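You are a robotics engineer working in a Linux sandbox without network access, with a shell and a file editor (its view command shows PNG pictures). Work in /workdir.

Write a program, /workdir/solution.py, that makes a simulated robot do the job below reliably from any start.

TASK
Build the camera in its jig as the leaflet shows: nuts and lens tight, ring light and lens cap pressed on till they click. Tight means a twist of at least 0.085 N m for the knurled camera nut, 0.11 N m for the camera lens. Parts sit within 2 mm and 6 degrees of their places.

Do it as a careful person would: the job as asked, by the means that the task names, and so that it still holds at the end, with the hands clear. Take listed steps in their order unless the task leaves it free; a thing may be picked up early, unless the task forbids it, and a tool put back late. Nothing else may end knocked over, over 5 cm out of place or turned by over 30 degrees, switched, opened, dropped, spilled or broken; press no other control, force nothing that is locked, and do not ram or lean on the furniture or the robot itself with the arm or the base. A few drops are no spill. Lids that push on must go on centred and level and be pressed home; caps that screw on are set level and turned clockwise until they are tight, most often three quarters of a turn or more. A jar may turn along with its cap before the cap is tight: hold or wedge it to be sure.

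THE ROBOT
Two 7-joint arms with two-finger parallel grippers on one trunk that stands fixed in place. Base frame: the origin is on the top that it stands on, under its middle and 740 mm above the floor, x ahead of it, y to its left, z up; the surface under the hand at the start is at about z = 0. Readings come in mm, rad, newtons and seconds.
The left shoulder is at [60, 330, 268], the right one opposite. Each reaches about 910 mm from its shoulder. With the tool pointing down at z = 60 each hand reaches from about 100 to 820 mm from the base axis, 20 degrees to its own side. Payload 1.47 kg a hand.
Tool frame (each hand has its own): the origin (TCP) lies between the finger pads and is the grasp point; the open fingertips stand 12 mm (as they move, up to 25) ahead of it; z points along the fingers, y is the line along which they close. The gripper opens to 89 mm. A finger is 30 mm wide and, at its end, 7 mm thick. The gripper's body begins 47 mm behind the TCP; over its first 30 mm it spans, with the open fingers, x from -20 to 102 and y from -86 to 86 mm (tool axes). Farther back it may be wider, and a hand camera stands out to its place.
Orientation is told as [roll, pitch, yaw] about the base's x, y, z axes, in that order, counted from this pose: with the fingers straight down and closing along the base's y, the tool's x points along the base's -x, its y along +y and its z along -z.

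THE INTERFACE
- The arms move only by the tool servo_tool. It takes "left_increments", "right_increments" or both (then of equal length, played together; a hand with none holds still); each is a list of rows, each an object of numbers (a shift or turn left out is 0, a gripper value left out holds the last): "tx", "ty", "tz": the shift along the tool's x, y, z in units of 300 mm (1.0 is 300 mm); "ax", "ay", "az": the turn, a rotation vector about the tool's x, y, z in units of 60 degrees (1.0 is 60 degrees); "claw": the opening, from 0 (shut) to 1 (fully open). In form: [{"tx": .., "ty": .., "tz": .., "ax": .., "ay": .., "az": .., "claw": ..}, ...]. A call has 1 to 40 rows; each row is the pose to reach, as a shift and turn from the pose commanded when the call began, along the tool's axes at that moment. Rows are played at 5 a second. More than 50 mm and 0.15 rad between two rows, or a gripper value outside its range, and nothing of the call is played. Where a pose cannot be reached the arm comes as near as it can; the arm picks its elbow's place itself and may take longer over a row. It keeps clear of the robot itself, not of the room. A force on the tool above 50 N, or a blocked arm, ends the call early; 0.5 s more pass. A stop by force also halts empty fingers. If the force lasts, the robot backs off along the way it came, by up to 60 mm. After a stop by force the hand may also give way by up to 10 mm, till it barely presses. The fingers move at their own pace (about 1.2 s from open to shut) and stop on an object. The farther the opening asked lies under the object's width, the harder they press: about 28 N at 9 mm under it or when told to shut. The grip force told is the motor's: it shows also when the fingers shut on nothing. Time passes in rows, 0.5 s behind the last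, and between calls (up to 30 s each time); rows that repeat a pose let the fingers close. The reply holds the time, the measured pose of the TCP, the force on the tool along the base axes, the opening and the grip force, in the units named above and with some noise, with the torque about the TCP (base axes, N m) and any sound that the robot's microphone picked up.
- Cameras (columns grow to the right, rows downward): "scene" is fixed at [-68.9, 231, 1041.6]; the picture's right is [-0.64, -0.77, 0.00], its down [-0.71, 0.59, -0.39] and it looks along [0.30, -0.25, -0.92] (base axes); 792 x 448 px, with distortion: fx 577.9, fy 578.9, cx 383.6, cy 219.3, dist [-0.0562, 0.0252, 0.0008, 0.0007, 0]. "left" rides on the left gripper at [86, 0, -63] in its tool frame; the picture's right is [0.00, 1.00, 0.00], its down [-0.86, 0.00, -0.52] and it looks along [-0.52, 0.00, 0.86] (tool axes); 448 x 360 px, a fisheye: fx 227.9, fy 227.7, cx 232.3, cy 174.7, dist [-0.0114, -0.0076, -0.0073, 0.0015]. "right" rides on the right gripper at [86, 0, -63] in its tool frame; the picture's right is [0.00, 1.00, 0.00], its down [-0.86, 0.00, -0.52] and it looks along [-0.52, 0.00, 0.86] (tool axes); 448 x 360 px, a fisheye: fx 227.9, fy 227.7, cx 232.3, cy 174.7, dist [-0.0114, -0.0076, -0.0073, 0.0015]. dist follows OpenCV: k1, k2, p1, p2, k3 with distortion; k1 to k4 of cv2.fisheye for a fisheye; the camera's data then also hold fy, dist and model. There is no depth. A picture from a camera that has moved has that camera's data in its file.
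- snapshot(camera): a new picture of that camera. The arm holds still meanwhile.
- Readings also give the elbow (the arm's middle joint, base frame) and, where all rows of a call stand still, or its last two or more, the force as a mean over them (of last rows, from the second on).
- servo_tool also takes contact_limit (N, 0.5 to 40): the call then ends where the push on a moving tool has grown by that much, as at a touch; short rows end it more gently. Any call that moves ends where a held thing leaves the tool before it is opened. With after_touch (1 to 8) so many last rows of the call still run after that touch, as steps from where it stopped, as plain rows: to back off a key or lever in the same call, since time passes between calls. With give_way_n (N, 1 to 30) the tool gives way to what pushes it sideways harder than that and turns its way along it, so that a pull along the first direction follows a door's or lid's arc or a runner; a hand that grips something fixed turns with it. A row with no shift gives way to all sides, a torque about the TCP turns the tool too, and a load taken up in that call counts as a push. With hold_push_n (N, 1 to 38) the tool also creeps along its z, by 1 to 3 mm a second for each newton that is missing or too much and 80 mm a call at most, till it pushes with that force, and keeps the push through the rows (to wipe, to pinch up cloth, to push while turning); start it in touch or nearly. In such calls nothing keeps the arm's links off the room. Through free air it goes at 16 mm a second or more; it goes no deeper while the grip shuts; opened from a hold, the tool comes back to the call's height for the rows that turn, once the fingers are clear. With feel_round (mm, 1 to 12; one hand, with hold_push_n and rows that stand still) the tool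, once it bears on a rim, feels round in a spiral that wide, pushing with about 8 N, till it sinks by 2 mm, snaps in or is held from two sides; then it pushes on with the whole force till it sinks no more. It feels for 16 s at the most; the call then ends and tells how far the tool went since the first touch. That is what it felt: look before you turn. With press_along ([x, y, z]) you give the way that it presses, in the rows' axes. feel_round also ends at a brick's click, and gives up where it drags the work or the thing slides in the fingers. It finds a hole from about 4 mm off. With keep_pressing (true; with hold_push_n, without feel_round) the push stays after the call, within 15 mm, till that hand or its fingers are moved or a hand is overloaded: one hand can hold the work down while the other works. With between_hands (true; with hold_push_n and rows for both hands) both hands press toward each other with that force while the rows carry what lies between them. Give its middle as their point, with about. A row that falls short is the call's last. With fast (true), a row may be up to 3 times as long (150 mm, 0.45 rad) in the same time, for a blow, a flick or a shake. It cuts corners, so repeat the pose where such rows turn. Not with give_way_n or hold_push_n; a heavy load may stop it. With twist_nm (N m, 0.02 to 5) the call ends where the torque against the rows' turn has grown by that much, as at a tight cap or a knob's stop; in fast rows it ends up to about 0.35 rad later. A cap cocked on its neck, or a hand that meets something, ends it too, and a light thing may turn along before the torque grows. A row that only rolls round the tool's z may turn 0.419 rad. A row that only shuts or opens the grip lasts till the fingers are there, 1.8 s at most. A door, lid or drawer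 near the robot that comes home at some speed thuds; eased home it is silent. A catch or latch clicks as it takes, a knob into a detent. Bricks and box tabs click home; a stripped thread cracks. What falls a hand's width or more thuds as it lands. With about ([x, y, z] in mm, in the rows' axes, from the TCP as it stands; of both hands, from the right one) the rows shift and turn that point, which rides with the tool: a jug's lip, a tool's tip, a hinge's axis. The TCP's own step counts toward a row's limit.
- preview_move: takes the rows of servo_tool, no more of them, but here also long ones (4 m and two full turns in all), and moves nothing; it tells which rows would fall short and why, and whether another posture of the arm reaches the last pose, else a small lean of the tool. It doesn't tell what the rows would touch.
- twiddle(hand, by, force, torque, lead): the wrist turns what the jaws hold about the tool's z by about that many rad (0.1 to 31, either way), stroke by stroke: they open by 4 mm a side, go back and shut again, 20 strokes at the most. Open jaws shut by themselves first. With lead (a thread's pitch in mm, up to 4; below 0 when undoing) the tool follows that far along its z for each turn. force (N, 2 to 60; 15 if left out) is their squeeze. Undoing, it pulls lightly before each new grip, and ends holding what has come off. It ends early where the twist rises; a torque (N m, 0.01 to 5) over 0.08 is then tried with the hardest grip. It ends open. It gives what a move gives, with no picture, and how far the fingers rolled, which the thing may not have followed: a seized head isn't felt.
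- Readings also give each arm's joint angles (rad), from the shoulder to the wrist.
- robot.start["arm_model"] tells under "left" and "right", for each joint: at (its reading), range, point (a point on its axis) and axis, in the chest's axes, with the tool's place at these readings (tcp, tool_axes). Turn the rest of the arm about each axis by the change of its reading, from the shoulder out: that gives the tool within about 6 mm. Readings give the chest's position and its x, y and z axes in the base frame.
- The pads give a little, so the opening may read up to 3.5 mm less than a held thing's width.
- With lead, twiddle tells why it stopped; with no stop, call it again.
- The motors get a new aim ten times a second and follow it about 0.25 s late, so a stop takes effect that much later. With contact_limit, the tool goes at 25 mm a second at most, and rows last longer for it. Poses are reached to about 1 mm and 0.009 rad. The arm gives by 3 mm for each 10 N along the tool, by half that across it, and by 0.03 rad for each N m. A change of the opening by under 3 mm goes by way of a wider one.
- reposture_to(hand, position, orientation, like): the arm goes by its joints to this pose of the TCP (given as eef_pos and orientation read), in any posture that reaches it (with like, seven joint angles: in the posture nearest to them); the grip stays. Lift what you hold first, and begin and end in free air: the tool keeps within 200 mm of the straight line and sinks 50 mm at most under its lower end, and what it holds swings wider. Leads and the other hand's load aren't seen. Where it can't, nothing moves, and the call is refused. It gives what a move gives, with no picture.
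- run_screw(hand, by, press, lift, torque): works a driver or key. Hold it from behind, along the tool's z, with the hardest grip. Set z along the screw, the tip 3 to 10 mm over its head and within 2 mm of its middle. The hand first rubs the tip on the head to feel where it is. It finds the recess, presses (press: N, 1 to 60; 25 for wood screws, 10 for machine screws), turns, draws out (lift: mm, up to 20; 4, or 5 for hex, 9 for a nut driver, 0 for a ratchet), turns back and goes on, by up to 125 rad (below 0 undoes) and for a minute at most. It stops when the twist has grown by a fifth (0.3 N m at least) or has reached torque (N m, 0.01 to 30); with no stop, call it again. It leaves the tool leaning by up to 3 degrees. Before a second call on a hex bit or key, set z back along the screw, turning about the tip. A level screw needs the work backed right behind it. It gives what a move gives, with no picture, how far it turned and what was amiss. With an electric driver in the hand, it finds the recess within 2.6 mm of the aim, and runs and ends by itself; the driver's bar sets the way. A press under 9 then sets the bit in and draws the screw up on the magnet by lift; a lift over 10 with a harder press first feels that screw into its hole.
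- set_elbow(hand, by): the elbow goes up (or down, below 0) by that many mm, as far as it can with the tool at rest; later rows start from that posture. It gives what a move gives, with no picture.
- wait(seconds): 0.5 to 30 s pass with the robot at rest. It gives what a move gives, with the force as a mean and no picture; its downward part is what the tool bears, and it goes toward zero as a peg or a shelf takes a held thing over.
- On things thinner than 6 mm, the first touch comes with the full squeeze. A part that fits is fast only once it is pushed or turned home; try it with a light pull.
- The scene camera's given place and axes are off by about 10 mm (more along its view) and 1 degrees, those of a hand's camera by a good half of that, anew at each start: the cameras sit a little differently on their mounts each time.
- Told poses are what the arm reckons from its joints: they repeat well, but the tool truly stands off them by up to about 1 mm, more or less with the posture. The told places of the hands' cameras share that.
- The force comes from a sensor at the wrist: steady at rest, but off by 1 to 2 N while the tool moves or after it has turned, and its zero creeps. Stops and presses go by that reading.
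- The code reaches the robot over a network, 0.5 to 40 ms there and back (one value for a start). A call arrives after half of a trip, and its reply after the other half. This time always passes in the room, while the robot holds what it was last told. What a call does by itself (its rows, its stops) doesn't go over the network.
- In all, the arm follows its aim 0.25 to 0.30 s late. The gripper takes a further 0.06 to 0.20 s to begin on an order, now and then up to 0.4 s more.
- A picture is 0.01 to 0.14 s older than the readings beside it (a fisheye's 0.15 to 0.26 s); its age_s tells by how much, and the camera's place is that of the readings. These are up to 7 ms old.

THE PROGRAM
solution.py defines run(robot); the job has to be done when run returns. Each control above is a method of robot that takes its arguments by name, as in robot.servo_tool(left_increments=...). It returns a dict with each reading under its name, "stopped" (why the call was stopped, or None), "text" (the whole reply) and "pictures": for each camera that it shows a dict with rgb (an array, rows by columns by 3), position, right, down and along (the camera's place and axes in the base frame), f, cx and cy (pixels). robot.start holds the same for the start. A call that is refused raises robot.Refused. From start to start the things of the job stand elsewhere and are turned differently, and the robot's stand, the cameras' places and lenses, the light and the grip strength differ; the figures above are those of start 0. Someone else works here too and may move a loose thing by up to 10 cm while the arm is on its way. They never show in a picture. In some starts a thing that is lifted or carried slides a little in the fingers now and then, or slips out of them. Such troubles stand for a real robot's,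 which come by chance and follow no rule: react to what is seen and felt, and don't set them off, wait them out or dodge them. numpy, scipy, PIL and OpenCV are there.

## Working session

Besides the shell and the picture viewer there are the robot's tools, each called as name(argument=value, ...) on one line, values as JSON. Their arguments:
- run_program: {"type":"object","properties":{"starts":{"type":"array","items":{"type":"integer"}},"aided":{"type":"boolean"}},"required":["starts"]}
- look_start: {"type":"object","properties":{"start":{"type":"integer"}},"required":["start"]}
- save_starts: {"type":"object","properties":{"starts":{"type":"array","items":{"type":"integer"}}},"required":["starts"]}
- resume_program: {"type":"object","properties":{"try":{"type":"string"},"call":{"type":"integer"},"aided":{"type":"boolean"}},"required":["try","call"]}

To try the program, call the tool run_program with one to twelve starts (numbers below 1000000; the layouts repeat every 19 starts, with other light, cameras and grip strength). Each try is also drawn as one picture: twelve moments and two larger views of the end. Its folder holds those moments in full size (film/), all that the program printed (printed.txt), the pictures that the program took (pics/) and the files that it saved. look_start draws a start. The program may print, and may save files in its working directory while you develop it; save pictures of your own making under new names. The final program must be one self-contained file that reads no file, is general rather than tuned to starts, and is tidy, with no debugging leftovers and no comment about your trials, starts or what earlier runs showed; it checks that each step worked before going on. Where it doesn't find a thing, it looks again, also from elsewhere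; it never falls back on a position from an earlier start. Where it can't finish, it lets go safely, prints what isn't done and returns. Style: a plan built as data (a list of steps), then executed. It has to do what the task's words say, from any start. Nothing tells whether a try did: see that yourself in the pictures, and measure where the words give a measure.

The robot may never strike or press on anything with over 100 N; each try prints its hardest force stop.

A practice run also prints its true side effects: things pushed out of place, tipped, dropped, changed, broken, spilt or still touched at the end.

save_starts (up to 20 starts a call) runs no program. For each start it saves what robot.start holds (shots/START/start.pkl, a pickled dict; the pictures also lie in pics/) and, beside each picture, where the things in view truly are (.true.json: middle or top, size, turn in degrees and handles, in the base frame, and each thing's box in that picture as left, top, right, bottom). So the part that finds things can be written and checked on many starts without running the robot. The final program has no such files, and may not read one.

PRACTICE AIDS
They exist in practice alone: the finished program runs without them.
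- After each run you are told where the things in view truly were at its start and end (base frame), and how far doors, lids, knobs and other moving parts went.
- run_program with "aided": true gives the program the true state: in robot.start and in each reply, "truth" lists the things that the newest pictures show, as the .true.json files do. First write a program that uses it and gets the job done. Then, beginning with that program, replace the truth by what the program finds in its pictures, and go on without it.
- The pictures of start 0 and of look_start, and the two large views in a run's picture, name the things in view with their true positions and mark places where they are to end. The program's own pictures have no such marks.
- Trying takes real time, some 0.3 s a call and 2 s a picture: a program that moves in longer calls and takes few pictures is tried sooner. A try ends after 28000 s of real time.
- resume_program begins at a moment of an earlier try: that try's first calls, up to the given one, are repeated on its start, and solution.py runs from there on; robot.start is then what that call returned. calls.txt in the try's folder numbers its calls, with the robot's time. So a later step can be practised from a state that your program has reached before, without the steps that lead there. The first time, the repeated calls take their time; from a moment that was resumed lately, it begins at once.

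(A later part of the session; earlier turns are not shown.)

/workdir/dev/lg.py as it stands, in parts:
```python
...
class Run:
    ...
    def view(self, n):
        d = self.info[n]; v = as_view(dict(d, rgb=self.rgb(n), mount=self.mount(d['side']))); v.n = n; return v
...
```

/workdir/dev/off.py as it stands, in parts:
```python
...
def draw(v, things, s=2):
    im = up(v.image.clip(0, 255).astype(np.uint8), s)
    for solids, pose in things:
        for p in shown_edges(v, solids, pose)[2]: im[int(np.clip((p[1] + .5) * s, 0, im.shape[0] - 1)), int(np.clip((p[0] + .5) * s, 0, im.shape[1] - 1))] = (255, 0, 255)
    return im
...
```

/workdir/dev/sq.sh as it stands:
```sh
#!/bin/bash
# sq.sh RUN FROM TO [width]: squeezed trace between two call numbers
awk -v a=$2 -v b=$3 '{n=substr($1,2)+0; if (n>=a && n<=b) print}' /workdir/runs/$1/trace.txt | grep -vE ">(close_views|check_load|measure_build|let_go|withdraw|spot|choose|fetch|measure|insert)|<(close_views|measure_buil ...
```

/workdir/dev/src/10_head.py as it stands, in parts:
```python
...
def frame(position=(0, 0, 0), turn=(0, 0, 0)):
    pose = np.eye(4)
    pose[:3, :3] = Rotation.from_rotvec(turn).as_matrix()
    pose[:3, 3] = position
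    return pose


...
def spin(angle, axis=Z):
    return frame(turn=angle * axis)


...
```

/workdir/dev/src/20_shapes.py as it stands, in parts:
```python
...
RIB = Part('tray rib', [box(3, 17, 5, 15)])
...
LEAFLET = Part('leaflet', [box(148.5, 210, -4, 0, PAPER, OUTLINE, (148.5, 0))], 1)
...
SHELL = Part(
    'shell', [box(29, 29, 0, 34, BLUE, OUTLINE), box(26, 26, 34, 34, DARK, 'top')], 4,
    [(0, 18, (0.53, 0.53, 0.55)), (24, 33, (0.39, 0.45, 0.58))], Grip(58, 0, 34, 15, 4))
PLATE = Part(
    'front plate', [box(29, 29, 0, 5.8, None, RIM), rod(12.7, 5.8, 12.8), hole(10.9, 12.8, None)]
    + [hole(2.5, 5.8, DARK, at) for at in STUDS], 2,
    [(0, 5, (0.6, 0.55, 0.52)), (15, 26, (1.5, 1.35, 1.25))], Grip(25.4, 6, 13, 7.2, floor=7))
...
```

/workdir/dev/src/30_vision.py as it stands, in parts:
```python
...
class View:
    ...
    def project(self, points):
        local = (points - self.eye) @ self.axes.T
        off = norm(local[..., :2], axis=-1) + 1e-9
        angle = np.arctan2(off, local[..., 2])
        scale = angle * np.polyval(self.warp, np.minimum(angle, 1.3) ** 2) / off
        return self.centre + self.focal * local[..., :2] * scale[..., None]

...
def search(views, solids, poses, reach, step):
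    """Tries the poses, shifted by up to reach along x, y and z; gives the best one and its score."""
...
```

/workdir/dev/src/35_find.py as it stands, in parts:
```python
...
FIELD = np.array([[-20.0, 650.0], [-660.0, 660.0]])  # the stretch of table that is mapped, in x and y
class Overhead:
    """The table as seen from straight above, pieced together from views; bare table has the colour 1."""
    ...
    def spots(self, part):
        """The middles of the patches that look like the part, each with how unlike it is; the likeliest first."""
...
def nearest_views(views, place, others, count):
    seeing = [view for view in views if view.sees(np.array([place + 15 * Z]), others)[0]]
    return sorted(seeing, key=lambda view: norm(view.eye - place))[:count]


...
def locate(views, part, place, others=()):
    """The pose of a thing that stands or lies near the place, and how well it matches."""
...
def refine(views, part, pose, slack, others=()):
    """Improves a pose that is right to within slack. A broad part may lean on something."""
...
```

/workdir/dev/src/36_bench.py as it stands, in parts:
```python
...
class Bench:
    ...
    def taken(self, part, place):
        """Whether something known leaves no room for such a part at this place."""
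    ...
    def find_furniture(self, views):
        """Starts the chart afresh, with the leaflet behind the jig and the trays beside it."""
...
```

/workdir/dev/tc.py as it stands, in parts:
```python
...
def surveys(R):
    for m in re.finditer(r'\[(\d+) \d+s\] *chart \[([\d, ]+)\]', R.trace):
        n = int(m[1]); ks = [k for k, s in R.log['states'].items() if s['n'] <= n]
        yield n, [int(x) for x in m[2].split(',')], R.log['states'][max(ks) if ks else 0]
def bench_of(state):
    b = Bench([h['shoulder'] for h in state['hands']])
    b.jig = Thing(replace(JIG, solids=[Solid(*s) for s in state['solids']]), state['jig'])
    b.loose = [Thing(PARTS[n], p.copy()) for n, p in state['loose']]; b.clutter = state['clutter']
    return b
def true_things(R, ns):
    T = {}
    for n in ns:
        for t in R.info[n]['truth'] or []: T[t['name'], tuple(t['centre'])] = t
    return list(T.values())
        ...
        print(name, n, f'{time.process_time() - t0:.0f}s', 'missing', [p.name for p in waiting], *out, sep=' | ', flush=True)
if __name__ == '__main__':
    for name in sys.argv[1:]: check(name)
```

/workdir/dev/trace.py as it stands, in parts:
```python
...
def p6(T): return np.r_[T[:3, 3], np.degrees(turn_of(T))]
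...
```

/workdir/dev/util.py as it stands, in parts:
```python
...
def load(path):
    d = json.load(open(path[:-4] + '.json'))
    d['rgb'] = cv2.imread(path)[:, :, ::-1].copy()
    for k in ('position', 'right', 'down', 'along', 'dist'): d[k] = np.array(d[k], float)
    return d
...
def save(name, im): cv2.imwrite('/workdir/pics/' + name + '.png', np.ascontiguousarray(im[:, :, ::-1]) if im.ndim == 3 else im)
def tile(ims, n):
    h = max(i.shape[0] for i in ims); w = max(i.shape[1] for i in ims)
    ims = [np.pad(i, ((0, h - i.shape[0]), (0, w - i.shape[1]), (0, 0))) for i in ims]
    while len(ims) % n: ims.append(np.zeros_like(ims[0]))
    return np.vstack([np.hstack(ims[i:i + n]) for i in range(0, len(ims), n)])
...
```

```bash
cd /workdir/dev; cat > tmp.py <<'EOF'
exec(open('/workdir/dev/tc.py').read().split("if __name__")[0])
ims=[]
for name in sorted(x.split('/')[-1] for x in glob.glob('/workdir/runs/02[35]_*')):
    R=Run(name); n, ns, state = next(surveys(R)); b=bench_of(state); V=[R.view(k) for k in ns]
    t=[t for t in true_things(R,ns) if t['name']=='front plate'][0]; c=np.array(t['centre'])
    O=Overhead(V,b.robot+[t for t in b.loose if t.part is LEAFLET]); i,j=((c[:2]-FIELD[:,0])/2).astype(int)
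    crop=np.pad(O.colour,((40,40),(40,40),(0,0)))[i:i+81,j:j+81][::-1,::-1]
    im=up((crop*120).clip(0,255).astype(np.uint8),2.5); cv2.putText(im,name[4:]+' %d'%t['tilt'],(2,12),0,0.45,(255,0,0))
    v=nearest_views(V,c,b.robot,1)[0]; u=v.project(c).astype(int)
    im2=up(np.pad(v.image,((30,30),(30,30),(0,0)))[u[1]:u[1]+60,u[0]:u[0]+60].astype(np.uint8),3.37)
    sp=O.spots(PLATE); k=[(i,round(u,2),round(norm((p-c)[:2]))) for i,(p,u) in enumerate(sp) if norm((p-c)[:2])<25]
    print(name,c,t['tilt'],k,len(sp))
    ims+= [im,im2]
save('a',tile(ims,8))
EOF
python3 tmp.py
```

```text
023_start4 [ 460. -303.   16.] 0 [(0, np.float64(0.35), 1)] 34
023_start7 [ 337. -244.   12.] 0 [(0, np.float64(0.41), 1)] 38
023_start9 [ 309. -346.   12.] 7 [(0, np.float64(0.51), 1)] 34
025_start0 [ 509. -200.   11.] 8 [(6, np.float64(0.96), 1)] 37
025_start1 [299. 155.  15.] 5 [(0, np.float64(0.46), 1)] 36
025_start10 [ 236. -271.   12.] 0 [(0, np.float64(0.51), 1)] 36
025_start12 [ 318. -148.   14.] 6 [(0, np.float64(0.37), 2)] 33
025_start13 [ 364. -345.    7.] 0 [(0, np.float64(0.32), 1)] 32
025_start14 [ 409. -466.    7.] 0 [(0, np.float64(0.47), 1)] 41
025_start16 [162.   7.   7.] 0 [(0, np.float64(0.6), 1)] 36
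025_start2 [378. -66.  18.] 10 [(0, np.float64(0.47), 0)] 31
025_start3 [ 171. -319.   15.] 17 [(0, np.float64(0.71), 4)] 35
025_start5 [ 494. -323.   11.] 10 [(1, np.float64(0.8), 1)] 37
025_start6 [181.  30.   7.] 0 [(0, np.float64(0.59), 1)] 36
025_start8 [192. -53.  11.] 9 [(2, np.float64(0.89), 1)] 35
```

View /workdir/pics/a.png

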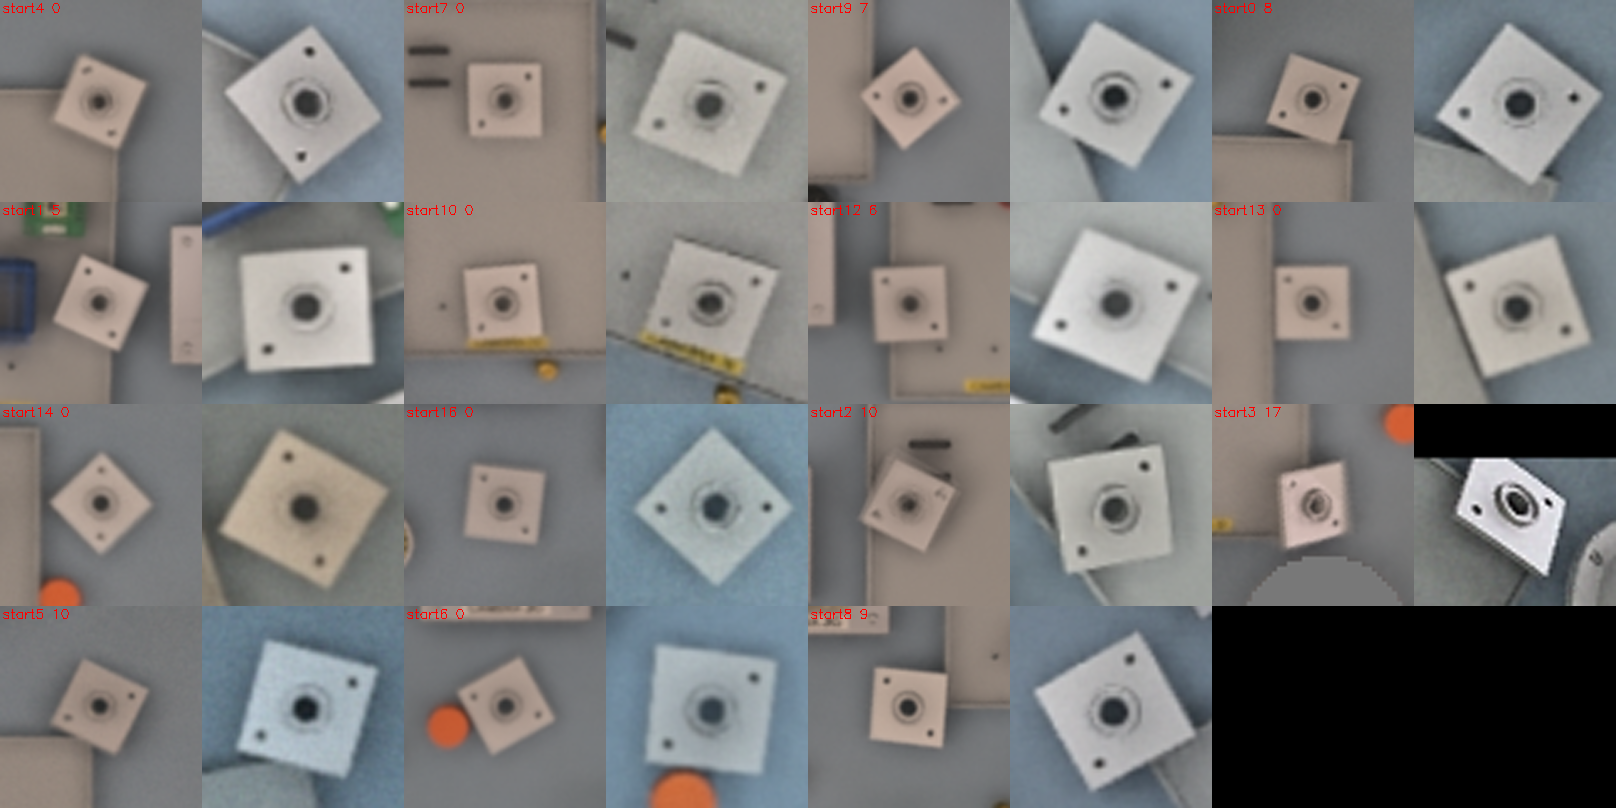

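```bash
cd /workdir/dev; cat > tmp.py <<'EOF'
exec(open('/workdir/dev/tc.py').read().split("if __name__")[0])
ims=[]
for name in ('025_start0','025_start10'):
    R=Run(name); n, ns, state = next(surveys(R)); b=bench_of(state); V=[R.view(k) for k in ns]
    t=[t for t in true_things(R,ns) if t['name']=='front plate'][0]; c=np.array(t['centre'])
    b.find_furniture(V)
    near=nearest_views(V,c*[1,1,0],b.things,4)
    pose,match=locate(near,PLATE,c*[1,1,0],b.things)
    print(name,t,p6(pose),match)
    T=frame(c-[0,0,6.4])@spin(math.radians(t['yaw']+90))
    p2,m2=refine(near,PLATE,T,2,b.things); print('from truth',p6(p2),m2)
    print(search(near,PLATE.solids,[T],(2,2,2),2)[1], search(near,PLATE.solids,[pose],(2,2,2),2)[1])
    for v in near:
        u=v.project(c).astype(int)
        im=draw(v,[(PLATE.solids,p2)],5); im=np.pad(im,((200,200),(200,200),(0,0)))
        ims.append(im[u[1]*5:u[1]*5+400,u[0]*5:u[0]*5+400])
save('a',tile(ims,4))
EOF
python3 tmp.py
```

```text
025_start0 {'name': 'front plate', 'centre': [509.0, -200.0, 11.0], 'size': [58.0, 58.0, 13.0], 'yaw': -110.0, 'tilt': 8, 'foot_top_z': [0.0, 23.0]} [ 507.95 -199.69    4.43   10.35    1.93  160.26] 0.8790703256822003
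from truth [ 507.95 -199.68    4.42   -1.39    7.25  -19.42] 0.8787549700916122
0.8341303663726406 0.8604401389378465
025_start10 {'name': 'front plate', 'centre': [236.0, -271.0, 12.0], 'size': [58.0, 58.0, 13.0], 'yaw': -85.0, 'tilt': 0, 'foot_top_z': [5.0, 18.0]} [ 236.07 -269.87    4.24    0.      0.      5.26] 0.7510685322893742
from truth [ 236.06 -269.88    4.24    0.      0.      5.25] 0.7513724981316313
0.8183723563266301 0.8236876006155461
```

View /workdir/pics/a.png

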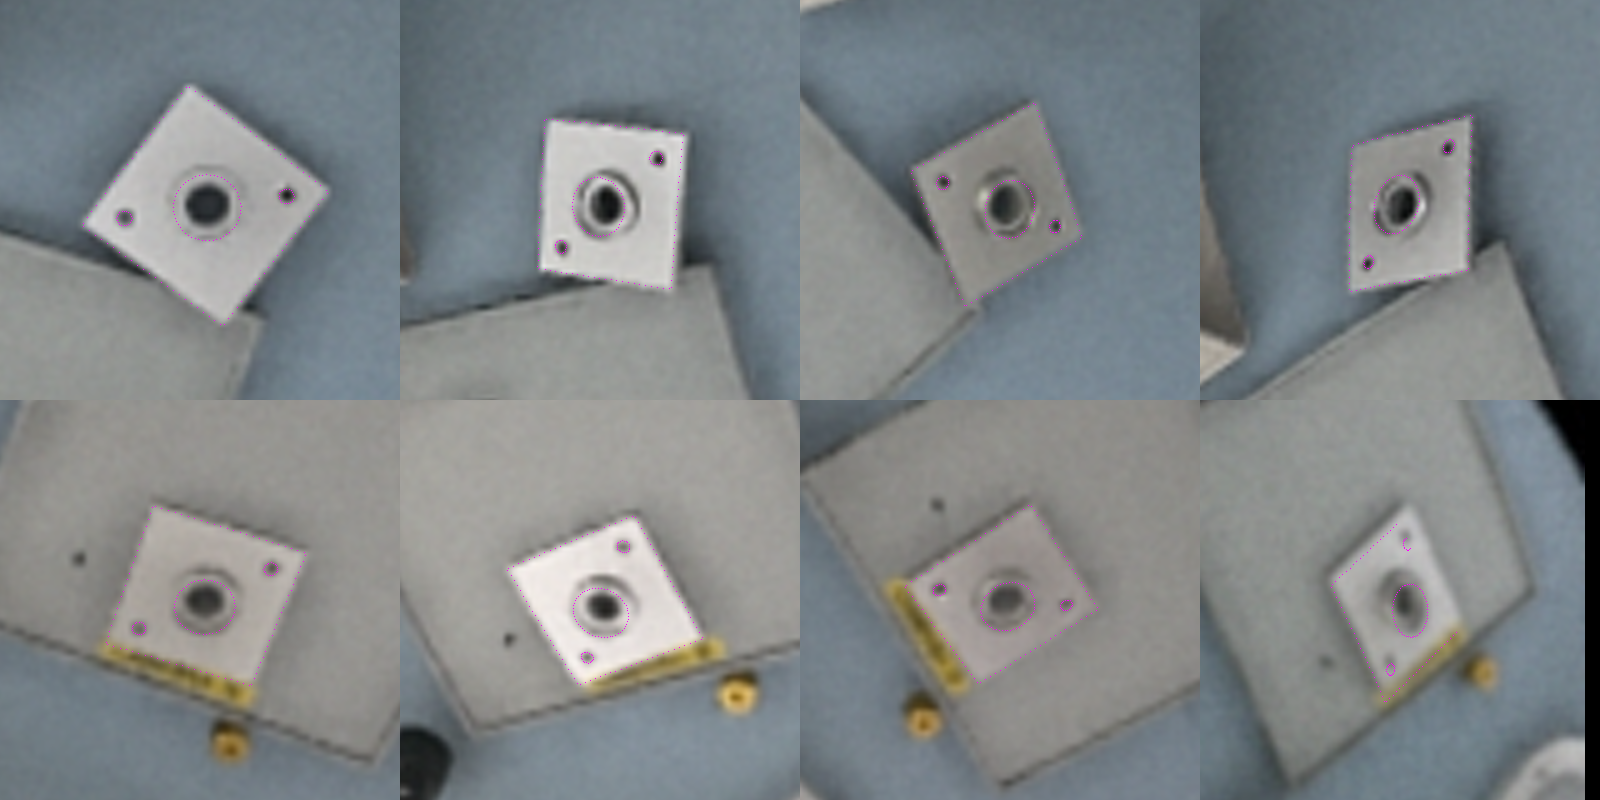

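```bash
cd /workdir/dev; cat > tmp.py <<'EOF'
exec(open('/workdir/dev/tc.py').read().split("if __name__")[0])
for name in ('025_start0','025_start10'):
    R=Run(name); n, ns, state = next(surveys(R)); b=bench_of(state); V=[R.view(k) for k in ns]
    t=[t for t in true_things(R,ns) if t['name']=='front plate'][0]; c=np.array(t['centre'])
    O=Overhead(V,b.robot+[t for t in b.loose if t.part is LEAFLET])
    b.loose=[t for t in b.loose if not t.part.grip or t.part is SHELL]
    print(name,c,[(t.part.name,t.middle) for t in b.loose if t.part is not RIB])
    for p,u in O.spots(PLATE)[:12]: print(p,round(u,2),b.taken(PLATE,p))
EOF
python3 tmp.py; grep -A45 "<calibrate" ../runs/025_start10/trace.txt | grep -E "locate|mid" | head -24 | cut -c1-120
```

```text
025_start0 [ 509. -200.   11.] [('leaflet', array([513.64, 116.19,   6.23])), ('tray', array([355.09, 285.21,   5.5 ])), ('tray', array([ 365.17, -135.96,    5.5 ])), ('shell', array([199.82, 292.04,  16.82]))]
[438. -96.   0.] 0.78 False
[ 482. -174.    0.] 0.78 False
[ 412. -100.    0.] 0.81 False
[276. 538.   0.] 0.83 False
[ 482. -228.    0.] 0.94 False
[316. 538.   0.] 0.95 False
[ 510. -200.    0.] 0.96 False
[346.   8.   0.] 1.08 False
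[558. 306.   0.] 1.09 True
[416. 118.   0.] 1.12 False
[54. -4.  0.] 1.2 True
[376. 104.   0.] 1.21 True
025_start10 [ 236. -271.   12.] [('leaflet', array([465.41,  15.67,   5.19])), ('tray', array([308.21, 153.98,   5.5 ])), ('tray', array([ 305.15, -274.14,    5.5 ])), ('shell', array([260.81, 198.95,  19.62]))]
[ 236. -270.    0.] 0.51 False
[ 378. -234.    0.] 0.78 False
[ 352. -232.    0.] 0.83 False
[320. 104.   0.] 1.01 False
[366. -34.   0.] 1.04 False
[228. 390.   0.] 1.05 False
[366. -98.   0.] 1.06 False
[268. 390.   0.] 1.06 False
[ 414. -168.    0.] 1.1 False
[104. -84.   0.] 1.23 False
[54. -2.  0.] 1.24 True
[ 188. -298.    0.] 1.4 False
[79 127s]   <locate ([260.81 198.95   2.62  -0.    -0.     9.71] 0.80) 1s
[79 127s]   <locate ([ 375.24 -228.71   -0.97   -6.59    8.19   29.32] 0.26) 1s
[79 127s]   <locate ([ 363.36 -222.51    0.45    0.      0.    164.46] 0.19) 1s
[79 127s]   <locate ([325.81  98.29   3.86 -16.17 -13.33  38.16] 0.29) 1s
[79 127s]   <locate ([350.9  -46.75   3.31   0.    -0.   109.16] 0.24) 1s
[79 127s]   <locate ([228.5  374.68   2.05   0.     0.    54.71] 0.28) 1s
[79 127s]   <locate ([351.6  -89.13   5.21   0.    -0.    58.68] 0.22) 1s
[79 127s]   <locate ([106.88 -87.    -2.35   0.     0.     0.  ] 0.67) 
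[79 127s]   <locate ([371.42 198.04  12.    -0.    -0.    -0.47] 0.81) 1s
[79 127s]   <locate ([370.08 108.99  12.94   0.    -0.    -0.82] 0.65) 2s
[79 127s]   <locate ([ 185.44 -147.97   -1.99   -0.      0.      0.  ] 0.68) 
[79 127s]   <locate ([ 328.12 -417.44   -1.58    0.      0.     -0.  ] 0.91) 
[79 127s]   <locate ([ 413.83 -167.32    2.15    0.      0.     -0.  ] 0.60) 
[79 127s]   <locate ([ 182.8  -305.78   -0.94   -0.     -0.     -0.  ] 0.76) 
[79 127s]   <locate ([130.37 -15.53  -1.71   0.     0.     0.  ] 0.78) 
[79 127s]   <locate ([324.81  31.46  -1.73  -0.     0.    -0.  ] 0.72) 
[79 127s]   <locate ([321.07 104.87   5.84  -0.    -0.     0.  ] 0.60) 
[79 127s]   <locate ([267.99 389.68  -6.1    0.    -0.    -0.  ] 0.43) 
[79 127s]   <locate ([228.87 389.41  -5.28   0.    -0.    -0.  ] 0.37) 
[79 127s]   <locate ([153.26 387.09  -3.74   0.     0.    -0.  ] 0.31) 
[79 127s]   <locate ([ 156.11 -558.4    -5.6     0.     -0.     -0.  ] 0.39) 
[79 127s]   <locate ([ 195.11 -557.52   -6.22    0.     -0.     -0.  ] 0.40) 
[79 127s]       leaflet@[465.41  15.67   5.19   2.24 -59.97   3.39] mid [465.41  15.67   5.19]
[79 127s]       tray@[308.21 153.98  -0.     0.     0.    -0.89] mid [308.21 153.98   5.5 ]
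```

```bash
cd /workdir; for r in runs/02[35]_*; do grep -B7 "\.servo.*held thing left" $r/trace.txt | grep -E "\.servo|^--" | sed -E 's/ +/ /g; s/\] \[[^]]*\] F/] F/; s/; the commanded.*//; s/\(.* hand\): the held thing left the tool/LEFT/' | cut -c1-150 | sed "s/^/${r:9} /"; done
```

```text
start7 [237 388s] .servo l 2 [373.3 133.2 35.5] F [0. 0.2 0. ] gap 56.1 0.0 
start7 [238 388s] .servo l 2 [373.9 133.9 35.1] F [ 0.2 0.2 -0.2] gap 56.1 0.0 
start7 [239 389s] .servo l 2 [373.9 134. 35.1] F [-0.2 0.3 -0.1] gap 56.1 0.0 
start7 [240 390s] .servo l 2 [373.4 133. 35.3] F [ 0.3 0.1 -0.3] gap 56.1 0.1 
start7 [241 391s] .servo l 2 [374. 133.9 35. ] F [0.4 0.2 0.1] gap 56.1 0.0 
start7 [242 392s] .servo l 2 [374. 133.9 35. ] F [0.1 0.1 0.1] gap 56.1 0.1 
start7 [243 394s] .servo l 3 [373.8 133.4 35.2] F [-0.1 -0.2 0.1] gap 48.0 23.9 
start7 [244 396s] .servo l 5 [373.9 133.5 50. ] F [0.1 0.3 0.3] gap 7.1 1.6 stopped in row 5 LEFT
start7 --
start7 [337 535s] .servo l 2 [369.6 321.2 35.3] F [ 0. -0.2 0.2] gap 66.0 0.0 
start7 [338 536s] .servo l 3 [369.6 321.2 35.4] F [-0.1 -0.1 0.6] gap 58.0 24.5 
start7 [339 538s] .servo l 5 [369.6 321. 50. ] F [-0.1 0.1 -0.4] gap 58.0 24.8 
start7 [341 540s] .servo l 22 [371.2 311.6 138.7] F [-0.2 0.4 0.3] gap 0.0 20.3 stopped in row 7 LEFT
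start9 [618 1256s] .servo r 3 [354.5 -20.2 151.2] F [-0.3 -0.1 -0.4] gap 88.8 0.1 
start9 [619 1258s] .servo r 6 [354.8 -19.8 147.9] F [-0.7 -0.3 0. ] gap 88.8 0.0 
start9 [620 1260s] .servo r 3 [354.8 -19.8 148. ] F [-0.6 -0.4 0. ] gap 36.5 0.1 
start9 [621 1262s] .servo r 8 {'contact_limit': 6} [354.6 -19.8 130.3] F [-1.6 -1.2 4.9] gap 36.5 0.1 
start9 [622 1264s] .servo r 10 {'hold_push_n': 16} [356.2 -19. 129.4] F [-2.3 -4.5 15.9] gap 37.3 2.7 
start9 [623 1266s] .servo r 3 [354. -20. 135.8] F [-0.2 0.7 -0.6] gap 35.6 0.1 stopped in row 3 LEFT
start10 [89 170s] .servo l 2 [370.8 196.5 34.6] F [0.2 0.2 0.1] gap 56.0 0.1 
start10 [90 172s] .servo l 3 [370.8 196.5 34.7] F [0.1 0. 0.3] gap 48.1 27.4 
start10 [91 173s] .servo l 5 [371.2 196.6 49.9] F [-0.1 0. -0.4] gap 48.1 27.5 
start10 [93 175s] .servo l 19 [370.8 195.7 96.2] F [-0.4 0. 0.4] gap 6.5 1.5 stopped in row 4 LEFT
start10 --
start10 [269 456s] .servo l 2 [260.4 198.8 41.2] F [-0.1 0. -0.2] gap 65.9 0.1 
start10 [270 458s] .servo l 3 [260.7 198.5 41.5] F [-1.3 1. 3.3] gap 58.0 27.5 
start10 [271 460s] .servo l 5 [261.2 198.5 55.8] F [ 0.1 0.1 -1.2] gap 58.0 27.5 
start10 [273 464s] .servo l 16 [304.6 -20. 138.5] F [ 0.2 -0.1 -0.1] gap 0.0 13.7 heard: thud | stopped in row 16 LEFT
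start10 --
start10 [344 583s] .servo r 22 [ 503. -335.7 117.5] F [-1. -0.3 -2.5] gap 0.0 11.9 stopped in row 19 LEFT
start12 [204 339s] .servo l 2 [351.7 203.6 40.2] F [-0.1 0. 0. ] gap 66.0 0.2 
start12 [205 341s] .servo l 3 [351.7 203.7 40.4] F [0.2 0.2 0.1] gap 58.0 27.4 
start12 [206 343s] .servo l 5 [351. 203.6 55.5] F [-0.2 -0.1 -0.8] gap 58.0 27.3 
start12 [208 345s] .servo l 17 [352.7 185.3 138.8] F [-0.6 -0.5 -0.7] gap 0.0 13.9 stopped in row 8 LEFT
start12 --
start12 [452 1000s] .servo r 2 [ 403.7 -229. 36.5] F [-0.2 -0.3 0.2] gap 27.6 0.0 
start12 [453 1002s] .servo r 3 [ 403.7 -229. 36.4] F [ 0. -0.1 0.2] gap 19.6 27.6 
start12 [454 1004s] .servo r 5 [ 403.5 -229.1 51.7] F [-0.2 -0.2 0. ] gap 19.6 28.1 
start12 [456 1008s] .servo r 24 [400.4 -95. 138.8] F [-0.2 -1.4 0.6] gap 0.0 22.5 heard: thud | stopped in row 19 LEFT
start16 [204 330s] .servo l 3 [117.5 204.5 70.8] F [ 0.5 0.2 -0.1] gap 66.0 0.1 
start16 [205 331s] .servo l 2 [118.8 204. 70.4] F [0.7 0.3 0.2] gap 66.0 0.1 
start16 [206 333s] .servo l 9 {'contact_limit': 8} [119.2 204.4 34.6] F [-0.1 -0.2 -0.3] gap 66.0 0.0 
start16 [207 334s] .servo l 2 [119.2 204.3 34.6] F [ 0. -0.2 -0.1] gap 66.0 0.1 
start16 [208 336s] .servo l 3 [119.2 204.2 34.8] F [-0.3 -0.2 0.2] gap 57.9 26.8 
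start16 [209 338s] .servo l 5 [119. 204.5 49.1] F [-0.1 0.2 -0.6] gap 57.9 27.4 
start16 [210 341s] .servo l 33 [262.7 316.7 107.1] F [-0.3 -0.1 0.1] gap 0.0 15.2 stopped in row 17 LEFT
start16 --
start16 [321 522s] .servo r 2 [162. 7. 32.1] F [ 0. -0.1 0. ] gap 33.3 0.1 
start16 [322 524s] .servo r 3 [162. 7.1 32.2] F [-0.1 -0.1 0.8] gap 25.2 28.1 
start16 [323 525s] .servo r 5 [161.7 6.4 46.8] F [ 0. -0.1 -0.6] gap 25.2 28.4 
start16 [325 528s] .servo r 20 [167. 9.2 135.7] F [-0.1 0. -0.1] gap 0.0 21.7 stopped in row 9 LEFT
```

```bash
cd /workdir; ls runs/025_start12 runs/025_start12/film | head -40; dev/sq.sh 025_start12 503 545 200 | grep -v "servo\|locate" | head -40
```

```text
runs/025_start12:
calls.txt
film
film.png
log.pkl
pics
printed.txt
solution.py
trace.txt

runs/025_start12/film:
00_0s.png
01_36s.png
02_86s.png
03_148s.png
04_220s.png
05_311s.png
06_384s.png
07_555s.png
08_810s.png
09_1002s.png
10_1172s.png
11_1331s.png
[503 1065s] <survey #18 
[503 1065s] >chart #18
[503 1065s] chart [465, 467, 469, 471, 473, 475, 477, 479, 481, 487, 489, 491, 493, 495, 497, 499, 501, 503] clutter 1503
[503 1065s] leaflet@[520.9 -10.29 5.82 1.68 -59.98 2.28] mid [520.9 -10.29 5.82]
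[503 1065s] tray@[363.74 203.03 0 0 0 2.16] mid [363.74 203.03 5.5 ]
[503 1065s] tray@[ 354.66 -224.94 0 0 0 -0.05] mid [ 354.66 -224.94 5.5 ]
[503 1065s] tray rib@[413.09 247.92 0 0 0 2.16] mid [413.09 247.92 7.5 ]
[503 1065s] tray rib@[416.32 161.98 0 0 0 2.16] mid [416.32 161.98 7.5 ]
[503 1065s] tray rib@[437.57 248.84 0 0 0 2.16] mid [437.57 248.84 7.5 ]
[503 1065s] tray rib@[440.81 162.91 0 0 0 2.16] mid [440.81 162.91 7.5 ]
[503 1065s] tray rib@[ 405.7 -181.99 0 0 0 -0.05] mid [ 405.7 -181.99 7.5 ]
[503 1065s] tray rib@[ 430.2 -182.01 0 0 0 -0.05] mid [ 430.2 -182.01 7.5 ]
[503 1065s] ring light@[ 456.37 -381.73 -0.83 0 0 0 ] mid [ 456.37 -381.73 5.32]
[503 1065s] lens@[ 546.48 -284.05 -0.29 0 0 0 ] mid [ 546.48 -284.05 24.46]
[503 1065s] lens cap@[244.96 -13.29 -2.28 0 0 0 ] mid [244.96 -13.29 3.62]
[503 1065s] infrared filter@[ 396. 416.01 6.46 -126.76 1.73 126.21] mid [390 416.17 6.43]
[503 1065s] !choose no way was found to take the infrared filter
[503 1065s] !fetch no way was found to take the infrared filter
[503 1065s] >recover 
[503 1065s] <recover False 
[503 1065s] >survey 3.14
[543 1125s] <survey #18 
[543 1125s] >chart #18
[543 1125s] chart [507, 509, 511, 513, 515, 517, 519, 521, 523, 527, 529, 531, 533, 535, 537, 539, 541, 543] clutter 1500
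[543 1125s] leaflet@[520.5 -10.13 5.15 1.85 -59.97 1.98] mid [520.5 -10.13 5.15]
[543 1125s] tray@[363.67 203.5 0 0 0 2.41] mid [363.67 203.5 5.5 ]
[543 1125s] tray@[ 354.47 -225.05 0 0 0 -0.01] mid [ 354.47 -225.05 5.5 ]
[543 1125s] tray rib@[412.82 248.6 0 0 0 2.41] mid [412.82 248.6 7.5 ]
[543 1125s] tray rib@[416.43 162.67 0 0 0 2.41] mid [416.43 162.68 7.5 ]
[543 1125s] tray rib@[437.3 249.63 0 0 0 2.41] mid [437.3 249.63 7.5 ]
[543 1125s] tray rib@[440.91 163.7 0 0 0 2.41] mid [440.91 163.7 7.5 ]
[543 1125s] tray rib@[ 405.48 -182.06 0 0 0 -0.01] mid [ 405.48 -182.06 7.5 ]
[543 1125s] tray rib@[ 429.98 -182.07 0 0 0 -0.01] mid [ 429.98 -182.07 7.5 ]
[543 1125s] ring light@[ 456.55 -381.5 0.02 0 0 0 ] mid [ 456.55 -381.5 6.17]
[543 1125s] lens@[ 546.35 -284.3 -0.11 0 0 0 ] mid [ 546.35 -284.3 24.64]
[543 1125s] lens cap@[244.88 -13.55 -2.93 0 0 0 ] mid [244.88 -13.55 2.97]
[543 1125s] infrared filter@[ 396.15 -157.13 12.1 -45.78 81.21 45.85] mid [ 399.26 -152. 12.11]
[543 1125s] !choose no way was found to take the infrared filter
[543 1125s] !fetch no way was found to take the infrared filter
[543 1125s] >recover 
```

```bash
cd /workdir; dev/sq.sh 025_start3 330 420 230 | grep -n -A40 "STEP 7" | cut -c1-250 | head -70
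```

```text
27:[353 730s] ==================== STEP 7 <nut(-19, 19)>
28-[354 741s] .servo l 37 [307.3 643.3 340.2] [0 0 -2.24] F [0 0.2 0.1] gap 88.8 0.1 
29-[355 742s] .servo l 2 [307.3 643.3 340.1] [0 0 -2.24] F [-0.1 0.2 0.2] gap 88.8 0.0 
30-[356 743s] .repos l 0 {'position': [308.64398730826576, 643.2307638509933, 340.0], 'orientation': [0.0, 0.0, -2.241592653589793]} [308.7 643.2 340.1] [0 0 -2.24] F [0 0.1 0.1] gap 88.8 0.0 
31-[357 743s] .preview r 36 right hand would fall short: row 21, 22, 23, 24 (row 21: the arm would meet the robot's body; short by 40.0 mm and 0.0 rad; another posture of the arm reaches the last pose)
32-[358 743s] .preview r 28 right hand would fall short: row 14, 15, 16, 17, 18, 19, 20 (row 14: the arm would meet the robot's body; short by 20.0 mm and 4.887 rad; another posture of the arm reaches the last pose)
33-[359 743s] <choose (Move(4.2 right grasp[ 0 13.41 32.04 -22.46 -22.46 -87.95] goal[ 305. -260 5. 0 0 -60.]) False) 3s
34-[360 743s] .preview r 21 right hand would fall short: row 19, 20, 21 (row 19: the arm would meet the robot's body; short by 24.0 mm and 0.14 rad; no clear posture reaches the last pose from here)
35-[361 752s] .servo r 40 [ 42.9 -238.6 112. ] [ 0 -0.5 -1.57] F [ 0.7 -0.7 0.1] gap 88.8 0.0 
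36-[362 753s] .servo r 1 [ 42.9 -238.5 112. ] [ 0 -0.5 -1.57] F [ 0.7 -0.8 0.4] gap 88.8 0.0 
37-[364 756s] .servo r 7 [ 42.9 -238.3 52. ] [ 0 -0.5 -1.57] F [ 0.4 -0.8 0 ] gap 88.8 0.1 
38-[365 756s] refine (v363 v365) nut from [ 42.91 -251.37 0 0 0 0 ] to [ 42.55 -254.7 -0.21 0 0 0 ] match 0.84
39-[365 756s] <measure True 
40-[365 756s] >pick_up right nut@[ 42.55 -254.7 -0.21 0 0 0 ] [ 0 13.41 32.04 111.23 111.23 -28.4 ]
41-[366 758s] .servo r 3 [ 42.9 -238.2 52. ] [ 0 -0.5 -1.57] F [ 0.4 -0.6 -0.3] gap 22.1 0.0 
42-[367 759s] .servo r 2 [ 42.5 -239.6 51.9] [ 0 -0.5 -1.57] F [ 0.6 -0.6 0.1] gap 22.1 0.2 
43-[368 761s] .servo r 6 {'contact_limit': 8} [ 42.5 -239.1 30.8] [ 0 -0.5 -1.57] F [ 0 -0.7 -0.5] gap 22.1 0.0 
44-[369 762s] .servo r 2 [ 42.5 -239.1 30.9] [ 0 -0.5 -1.57] F [ 0 -0.4 -0.5] gap 22.1 0.0 
45-[370 763s] .servo r 2 [ 43.1 -240.9 31.7] [0 -0.51 -1.57] F [-0.2 -0.1 -0.5] gap 22.1 0.1 
46-[371 764s] .servo r 2 [ 42. -241.2 31.6] [ 0 -0.5 -1.57] F [ 0.1 0 -0.3] gap 22.1 0.0 
47-[372 765s] .servo r 3 [ 42. -241.3 31.6] [ 0 -0.5 -1.57] F [ 0.1 -0.2 -0.5] gap 13.6 27.4 
48-[373 767s] .servo r 5 [ 41.9 -241.3 37.5] [ 0 -0.5 -1.57] F [ 0.2 0 -0.2] gap 13.6 27.9 right hand out of reach, approached as far as the arm can: row 3 (row 3: the arm would meet the robot's body; short by 6.0 mm and 0.0 rad)
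49-[373 767s] !pick_up the right arm fell short
50-[373 767s] !fetch the right arm fell short
51-[373 767s] >recover 
52-[373 767s] >rest_load right
53-[374 767s] .preview r 24 right hand would fall short: row 1, 2, 3, 4, 5, 6, 7 (row 1: the arm would meet the robot's body; short by 18.0 mm and 0.0 rad; another posture of the arm reaches the last pose)
54-[375 767s] .preview r 27 right hand would fall short: row 1, 2, 3, 4, 5, 6, 7, 8 (row 1: the arm would meet the robot's body; short by 19.0 mm and 0.0 rad; another posture of the arm reaches the last pose)
55-[376 767s] .preview r 24 right hand would fall short: row 1, 2, 3, 4, 5, 6, 7 (row 1: the arm would meet the robot's body; short by 18.0 mm and 0.0 rad; another posture of the arm reaches the last pose)
56-[377 767s] .preview r 32 right hand would fall short: row 1, 2, 3, 4, 5, 6, 7, 8, 9 (row 1: the arm would meet the robot's body; short by 19.0 mm and 0.0 rad; another posture of the arm reaches the last pose)
57-[378 767s] .preview r 32 right hand would fall short: row 1, 2, 3, 4, 5, 6, 7, 8 (row 1: the arm would meet the robot's body; short by 19.0 mm and 0.0 rad; another posture of the arm reaches the last pose)
58-[379 767s] .preview r 37 right hand would fall short: row 1, 2, 3, 4, 5, 6, 7, 8, 9 (row 1: the arm would meet the robot's body; short by 19.0 mm and 0.0 rad; another posture of the arm reaches the last pose)
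59-[380 767s] .preview r 32 right hand would fall short: row 1, 2, 3, 4, 5, 6, 7, 8, 9 (row 1: the arm would meet the robot's body; short by 18.0 mm and 0.0 rad; another posture of the arm reaches the last pose)
60-[381 767s] .preview r 21 right hand would fall short: row 1, 2, 3, 4, 5, 6 (row 1: the arm would meet the robot's body; short by 19.0 mm and 0.0 rad; another posture of the arm reaches the last pose)
61-[382 767s] .preview r 23 right hand would fall short: row 1, 2, 3, 4, 5, 6, 7 (row 1: the arm would meet the robot's body; short by 18.0 mm and 0.0 rad; another posture of the arm reaches the last pose)
62-[383 767s] .preview r 31 right hand would fall short: row 1, 2, 3, 4, 5, 6, 7, 8, 9 (row 1: the arm would meet the robot's body; short by 18.0 mm and 0.0 rad; another posture of the arm reaches the last pose)
63-[384 767s] .preview r 37 right hand would fall short: row 1, 2, 3, 4, 5, 6, 7, 8, 9 (row 1: the arm would meet the robot's body; short by 19.0 mm and 0.0 rad; another posture of the arm reaches the last pose)
64-[385 767s] .preview r 23 right hand would fall short: row 1, 2, 3, 4, 5, 6, 11, 12, 13, 14, 15, 16, 17, 18, 19, 20, 21, 22, 23 (row 1: the arm would meet the robot's body; short by 19.0 mm and 0.0 rad; another posture of the arm r
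65-[385 767s] !rest_load there is no place to put the nut down
66-[385 767s] !recover there is no place to put the nut down
67-[385 767s] >finish 
```

```bash
cd /workdir; for r in 025_start6 025_start16; do grep -B14 -A3 "out of reach" runs/$r/trace.txt | sed -E 's/ +/ /g; s/-?0\. /0 /g' | cut -c1-290; echo; done
```

```text
[451 1108s] >choose ring light@[ 61.16 -207.39 2.16 0 0 0 ] <ring light(0, 0)>
[452 1108s] .preview r 21 every row is in reach
[452 1108s] <choose (Move(3.2 right grasp[ 1.88 1.88 27.88 -23.57 -9.76 -133.3 ] goal[180 -10 0 0 0 30.]) False) 2s
[452 1108s] >measure right ring light@[ 61.16 -207.39 0 0 0 0 ] [ 1.88 1.88 27.88 157.16 65.1 -27.79]
[452 1108s] >close_views right [ 63.05 -205.51 27.88 157.16 65.1 -27.79]
[453 1108s] .preview r 22 right hand would fall short: row 18, 19, 20, 21, 22 (row 18: the arm would meet the robot's body; short by 9.0 mm and 0.017 rad; no clear posture reaches the last pose from here)
[454 1114s] .servo r 20 [ 61.9 -205.1 112.5] [ 0 -0.35 -2.36] F [0 0.1 0.1] gap 88.8 0.0 
[456 1117s] .servo r 7 [ 62.4 -205.3 52.2] [ 0 -0.35 -2.36] F [-0.3 0 -0.1] gap 88.8 0.2 
[457 1117s] <close_views (v455 v457) 
[457 1117s] refine (v455 v457) ring light from [ 61.16 -207.39 0 0 0 0 ] to [ 59.48 -207.54 0.33 0 0 0 ] match 0.85
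[457 1117s] <measure True 
[457 1117s] >pick_up right ring light@[ 59.48 -207.54 0.33 0 0 0 ] [ 1.88 1.88 27.88 157.16 65.1 -27.79]
[458 1119s] .servo r 3 [ 62.5 -205.2 52.3] [ 0 -0.35 -2.36] F [ 0 0 -0.4] gap 61.5 0.0 
[459 1120s] .servo r 2 [ 60.1 -204.7 52.5] [ 0 -0.35 -2.36] F [ 0.2 -0.2 0 ] gap 61.5 0.0 
[460 1121s] .servo r 6 {'contact_limit': 8} [ 60.4 -204.4 49.4] [ 0 -0.35 -2.36] F [-0.3 0 0.1] gap 61.5 0.1 right hand out of reach, approached as far as the arm can: row 2 (row 2: the arm would meet the robot's body; short by 7.0 mm and 0.0 rad)
[460 1121s] !pick_up the right arm fell short
[460 1121s] !fetch the right arm fell short
[460 1121s] >recover 

[609 1373s] .servo r 3 [304.6 29.3 151.1] [0 0 -2.31] F [-0.3 0.2 -0.1] gap 88.8 0.0 
[609 1373s] >inspect right lens [304.86 29.11 67.16 0 0 14.9 ] (jig@[304.86 29.11 -0.84 0 0 -0.1 ])
[610 1373s] align (v610) from [304.86 29.11 67.16 0 0 14.9 ] to [304.54 28.8 67.14 -0.76 0.91 14.9 ] d [-0.31 -0.31 -0.01] match 0.83
[610 1373s] ==================== STEP 10 <ring light(0, 0)>
[610 1373s] >fetch <ring light(0, 0)>
[610 1373s] >spot ring light
[610 1373s] <spot ring light@[132.81 108.38 -0.62 0 0 0 ] 
[610 1373s] >choose ring light@[132.81 108.38 -0.62 0 0 0 ] <ring light(0, 0)>
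[611 1373s] .preview r 36 every row is in reach
[611 1373s] <choose (Move(0.8 right grasp[ 0 0 24.97 0 0 -105. ] goal[304.63 29.87 94. 0 0 -15.14]) True) 
[611 1373s] >measure right ring light@[132.81 108.38 0 0 0 0 ] [ 0 0 24.97 142.8 109.58 0 ]
[611 1373s] >close_views right [ 132.81 108.38 24.97 -142.8 -109.58 0 ]
[612 1373s] .preview r 15 every row is in reach
[613 1378s] .servo r 16 [119.8 59.4 60.2] [0 0 -1.83] F [-0.2 0.1 0.1] gap 88.8 0.0 
[615 1379s] .servo r 7 [120.1 60.4 60.6] [0 0 -1.83] F [-0.5 0.1 0 ] gap 88.8 0.0 right hand out of reach, approached as far as the arm can: row 3 (row 3: joint 1 at its end (1 is at the shoulder); short by 25.0 mm and 0.0 rad)
[615 1379s] !close_views the right arm fell short
[615 1379s] !measure the right arm fell short
[615 1379s] !fetch the right arm fell short
```

```bash
cd /workdir/dev; python3 -c "
import pickle,numpy as np
np.set_printoptions(precision=3,suppress=True,linewidth=200)
s=pickle.load(open('/workdir/shots/16/start.pkl','rb'))
for side in ('left','right'):
  m=s['arm_model'][side]
  for k,v in m.items(): print(side,k,np.array(v).tolist())
"; grep -h "fall short" ../runs/02[35]_*/trace.txt | sed -E 's/.*\(row [0-9]+: //; s/; short.*//' | sort | uniq -c; grep -c "every row" ../runs/02[35]_*/trace.txt | tr '\n' ' '
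```

```text
left at [1.0746, -0.55205, -0.41766, 2.14274, -0.21537, 1.5132, -2.41588]
left range [[-3.05433, 3.05433], [-2.02458, 2.05949], [-3.05433, 3.05433], [-0.05236, 3.15905], [-3.05433, 3.05433], [-1.65806, 3.10669], [-3.05433, 3.05433]]
left point [[60.0, 330.0, 0.0], [60.0, 330.0, 0.0], [-13.2, 465.1, 249.5], [25.0, 439.3, 274.7], [295.0, 221.8, 330.5], [295.0, 221.8, 330.5], [351.8, 171.4, 233.4]]
left axis [[0.0, 0.0, -1.0], [0.8794, 0.4761, 0.0], [0.2497, -0.4612, -0.8514], [0.6394, 0.7389, -0.2127], [-0.7466, 0.6627, 0.0578], [0.6638, 0.7479, 0.0007], [-0.0003, -0.0007, 1.0]]
left slides [False, False, False, False, False, False, False]
left tcp [351.9, 171.5, 83.6]
left tool_axes [[-1.0, 0.0002, -0.0003], [0.0002, 1.0, 0.0007], [0.0003, 0.0007, -1.0]]
right at [1.12068, -0.51051, -0.44157, 2.09457, -0.20909, 1.51774, -2.4014]
right range [[-3.05433, 3.05433], [-2.02458, 2.05949], [-3.05433, 3.05433], [-0.05236, 3.15905], [-3.05433, 3.05433], [-1.65806, 3.10669], [-3.05433, 3.05433]]
right point [[60.0, -330.0, 0.0], [60.0, -330.0, 0.0], [-2.3, -458.9, 255.7], [35.9, -431.4, 278.9], [302.2, -209.7, 336.1], [302.2, -209.7, 336.1], [358.1, -158.4, 239.0]]
right axis [[0.0, 0.0, 1.0], [-0.9004, 0.4351, 0.0], [-0.2126, -0.4399, 0.8725], [-0.6518, 0.7291, 0.2088], [0.7368, 0.674, -0.0538], [-0.6749, 0.7379, 0.0016], [-0.0017, 0.0006, -1.0]]
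right slides [False, False, False, False, False, False, False]
right tcp [357.9, -158.3, 89.2]
right tool_axes [[-1.0, -0.0007, 0.0017], [-0.0007, 1.0, 0.0006], [-0.0017, 0.0006, -1.0]]
      6 joint 2, 4 at its end (1 is at the shoulder)
      1 joint 2, 7 at its end (1 is at the shoulder)
      1 joint 7 at its end (1 is at the shoulder)
      2 the arm is stretched
      4 the arm would meet the other arm
     61 the arm would meet the robot's body
../runs/023_start4/trace.txt:46 ../runs/023_start7/trace.txt:50 ../runs/023_start9/trace.txt:37 ../runs/025_start0/trace.txt:17 ../runs/025_start1/trace.txt:36 ../runs/025_start10/trace.txt:24 ../runs/025_start12/trace.txt:32 ../runs/025_start13/trace.txt:37 ../runs/025_start14/trace.txt:44 ../runs/025_start16/trace.txt:49 ../runs/025_start2/trace.txt:43 ../runs/025_start3/trace.txt:25 ../runs/025_start5/trace.txt:38 ../runs/025_start6/trace.txt:37 ../runs/025_start8/trace.txt:40 
```

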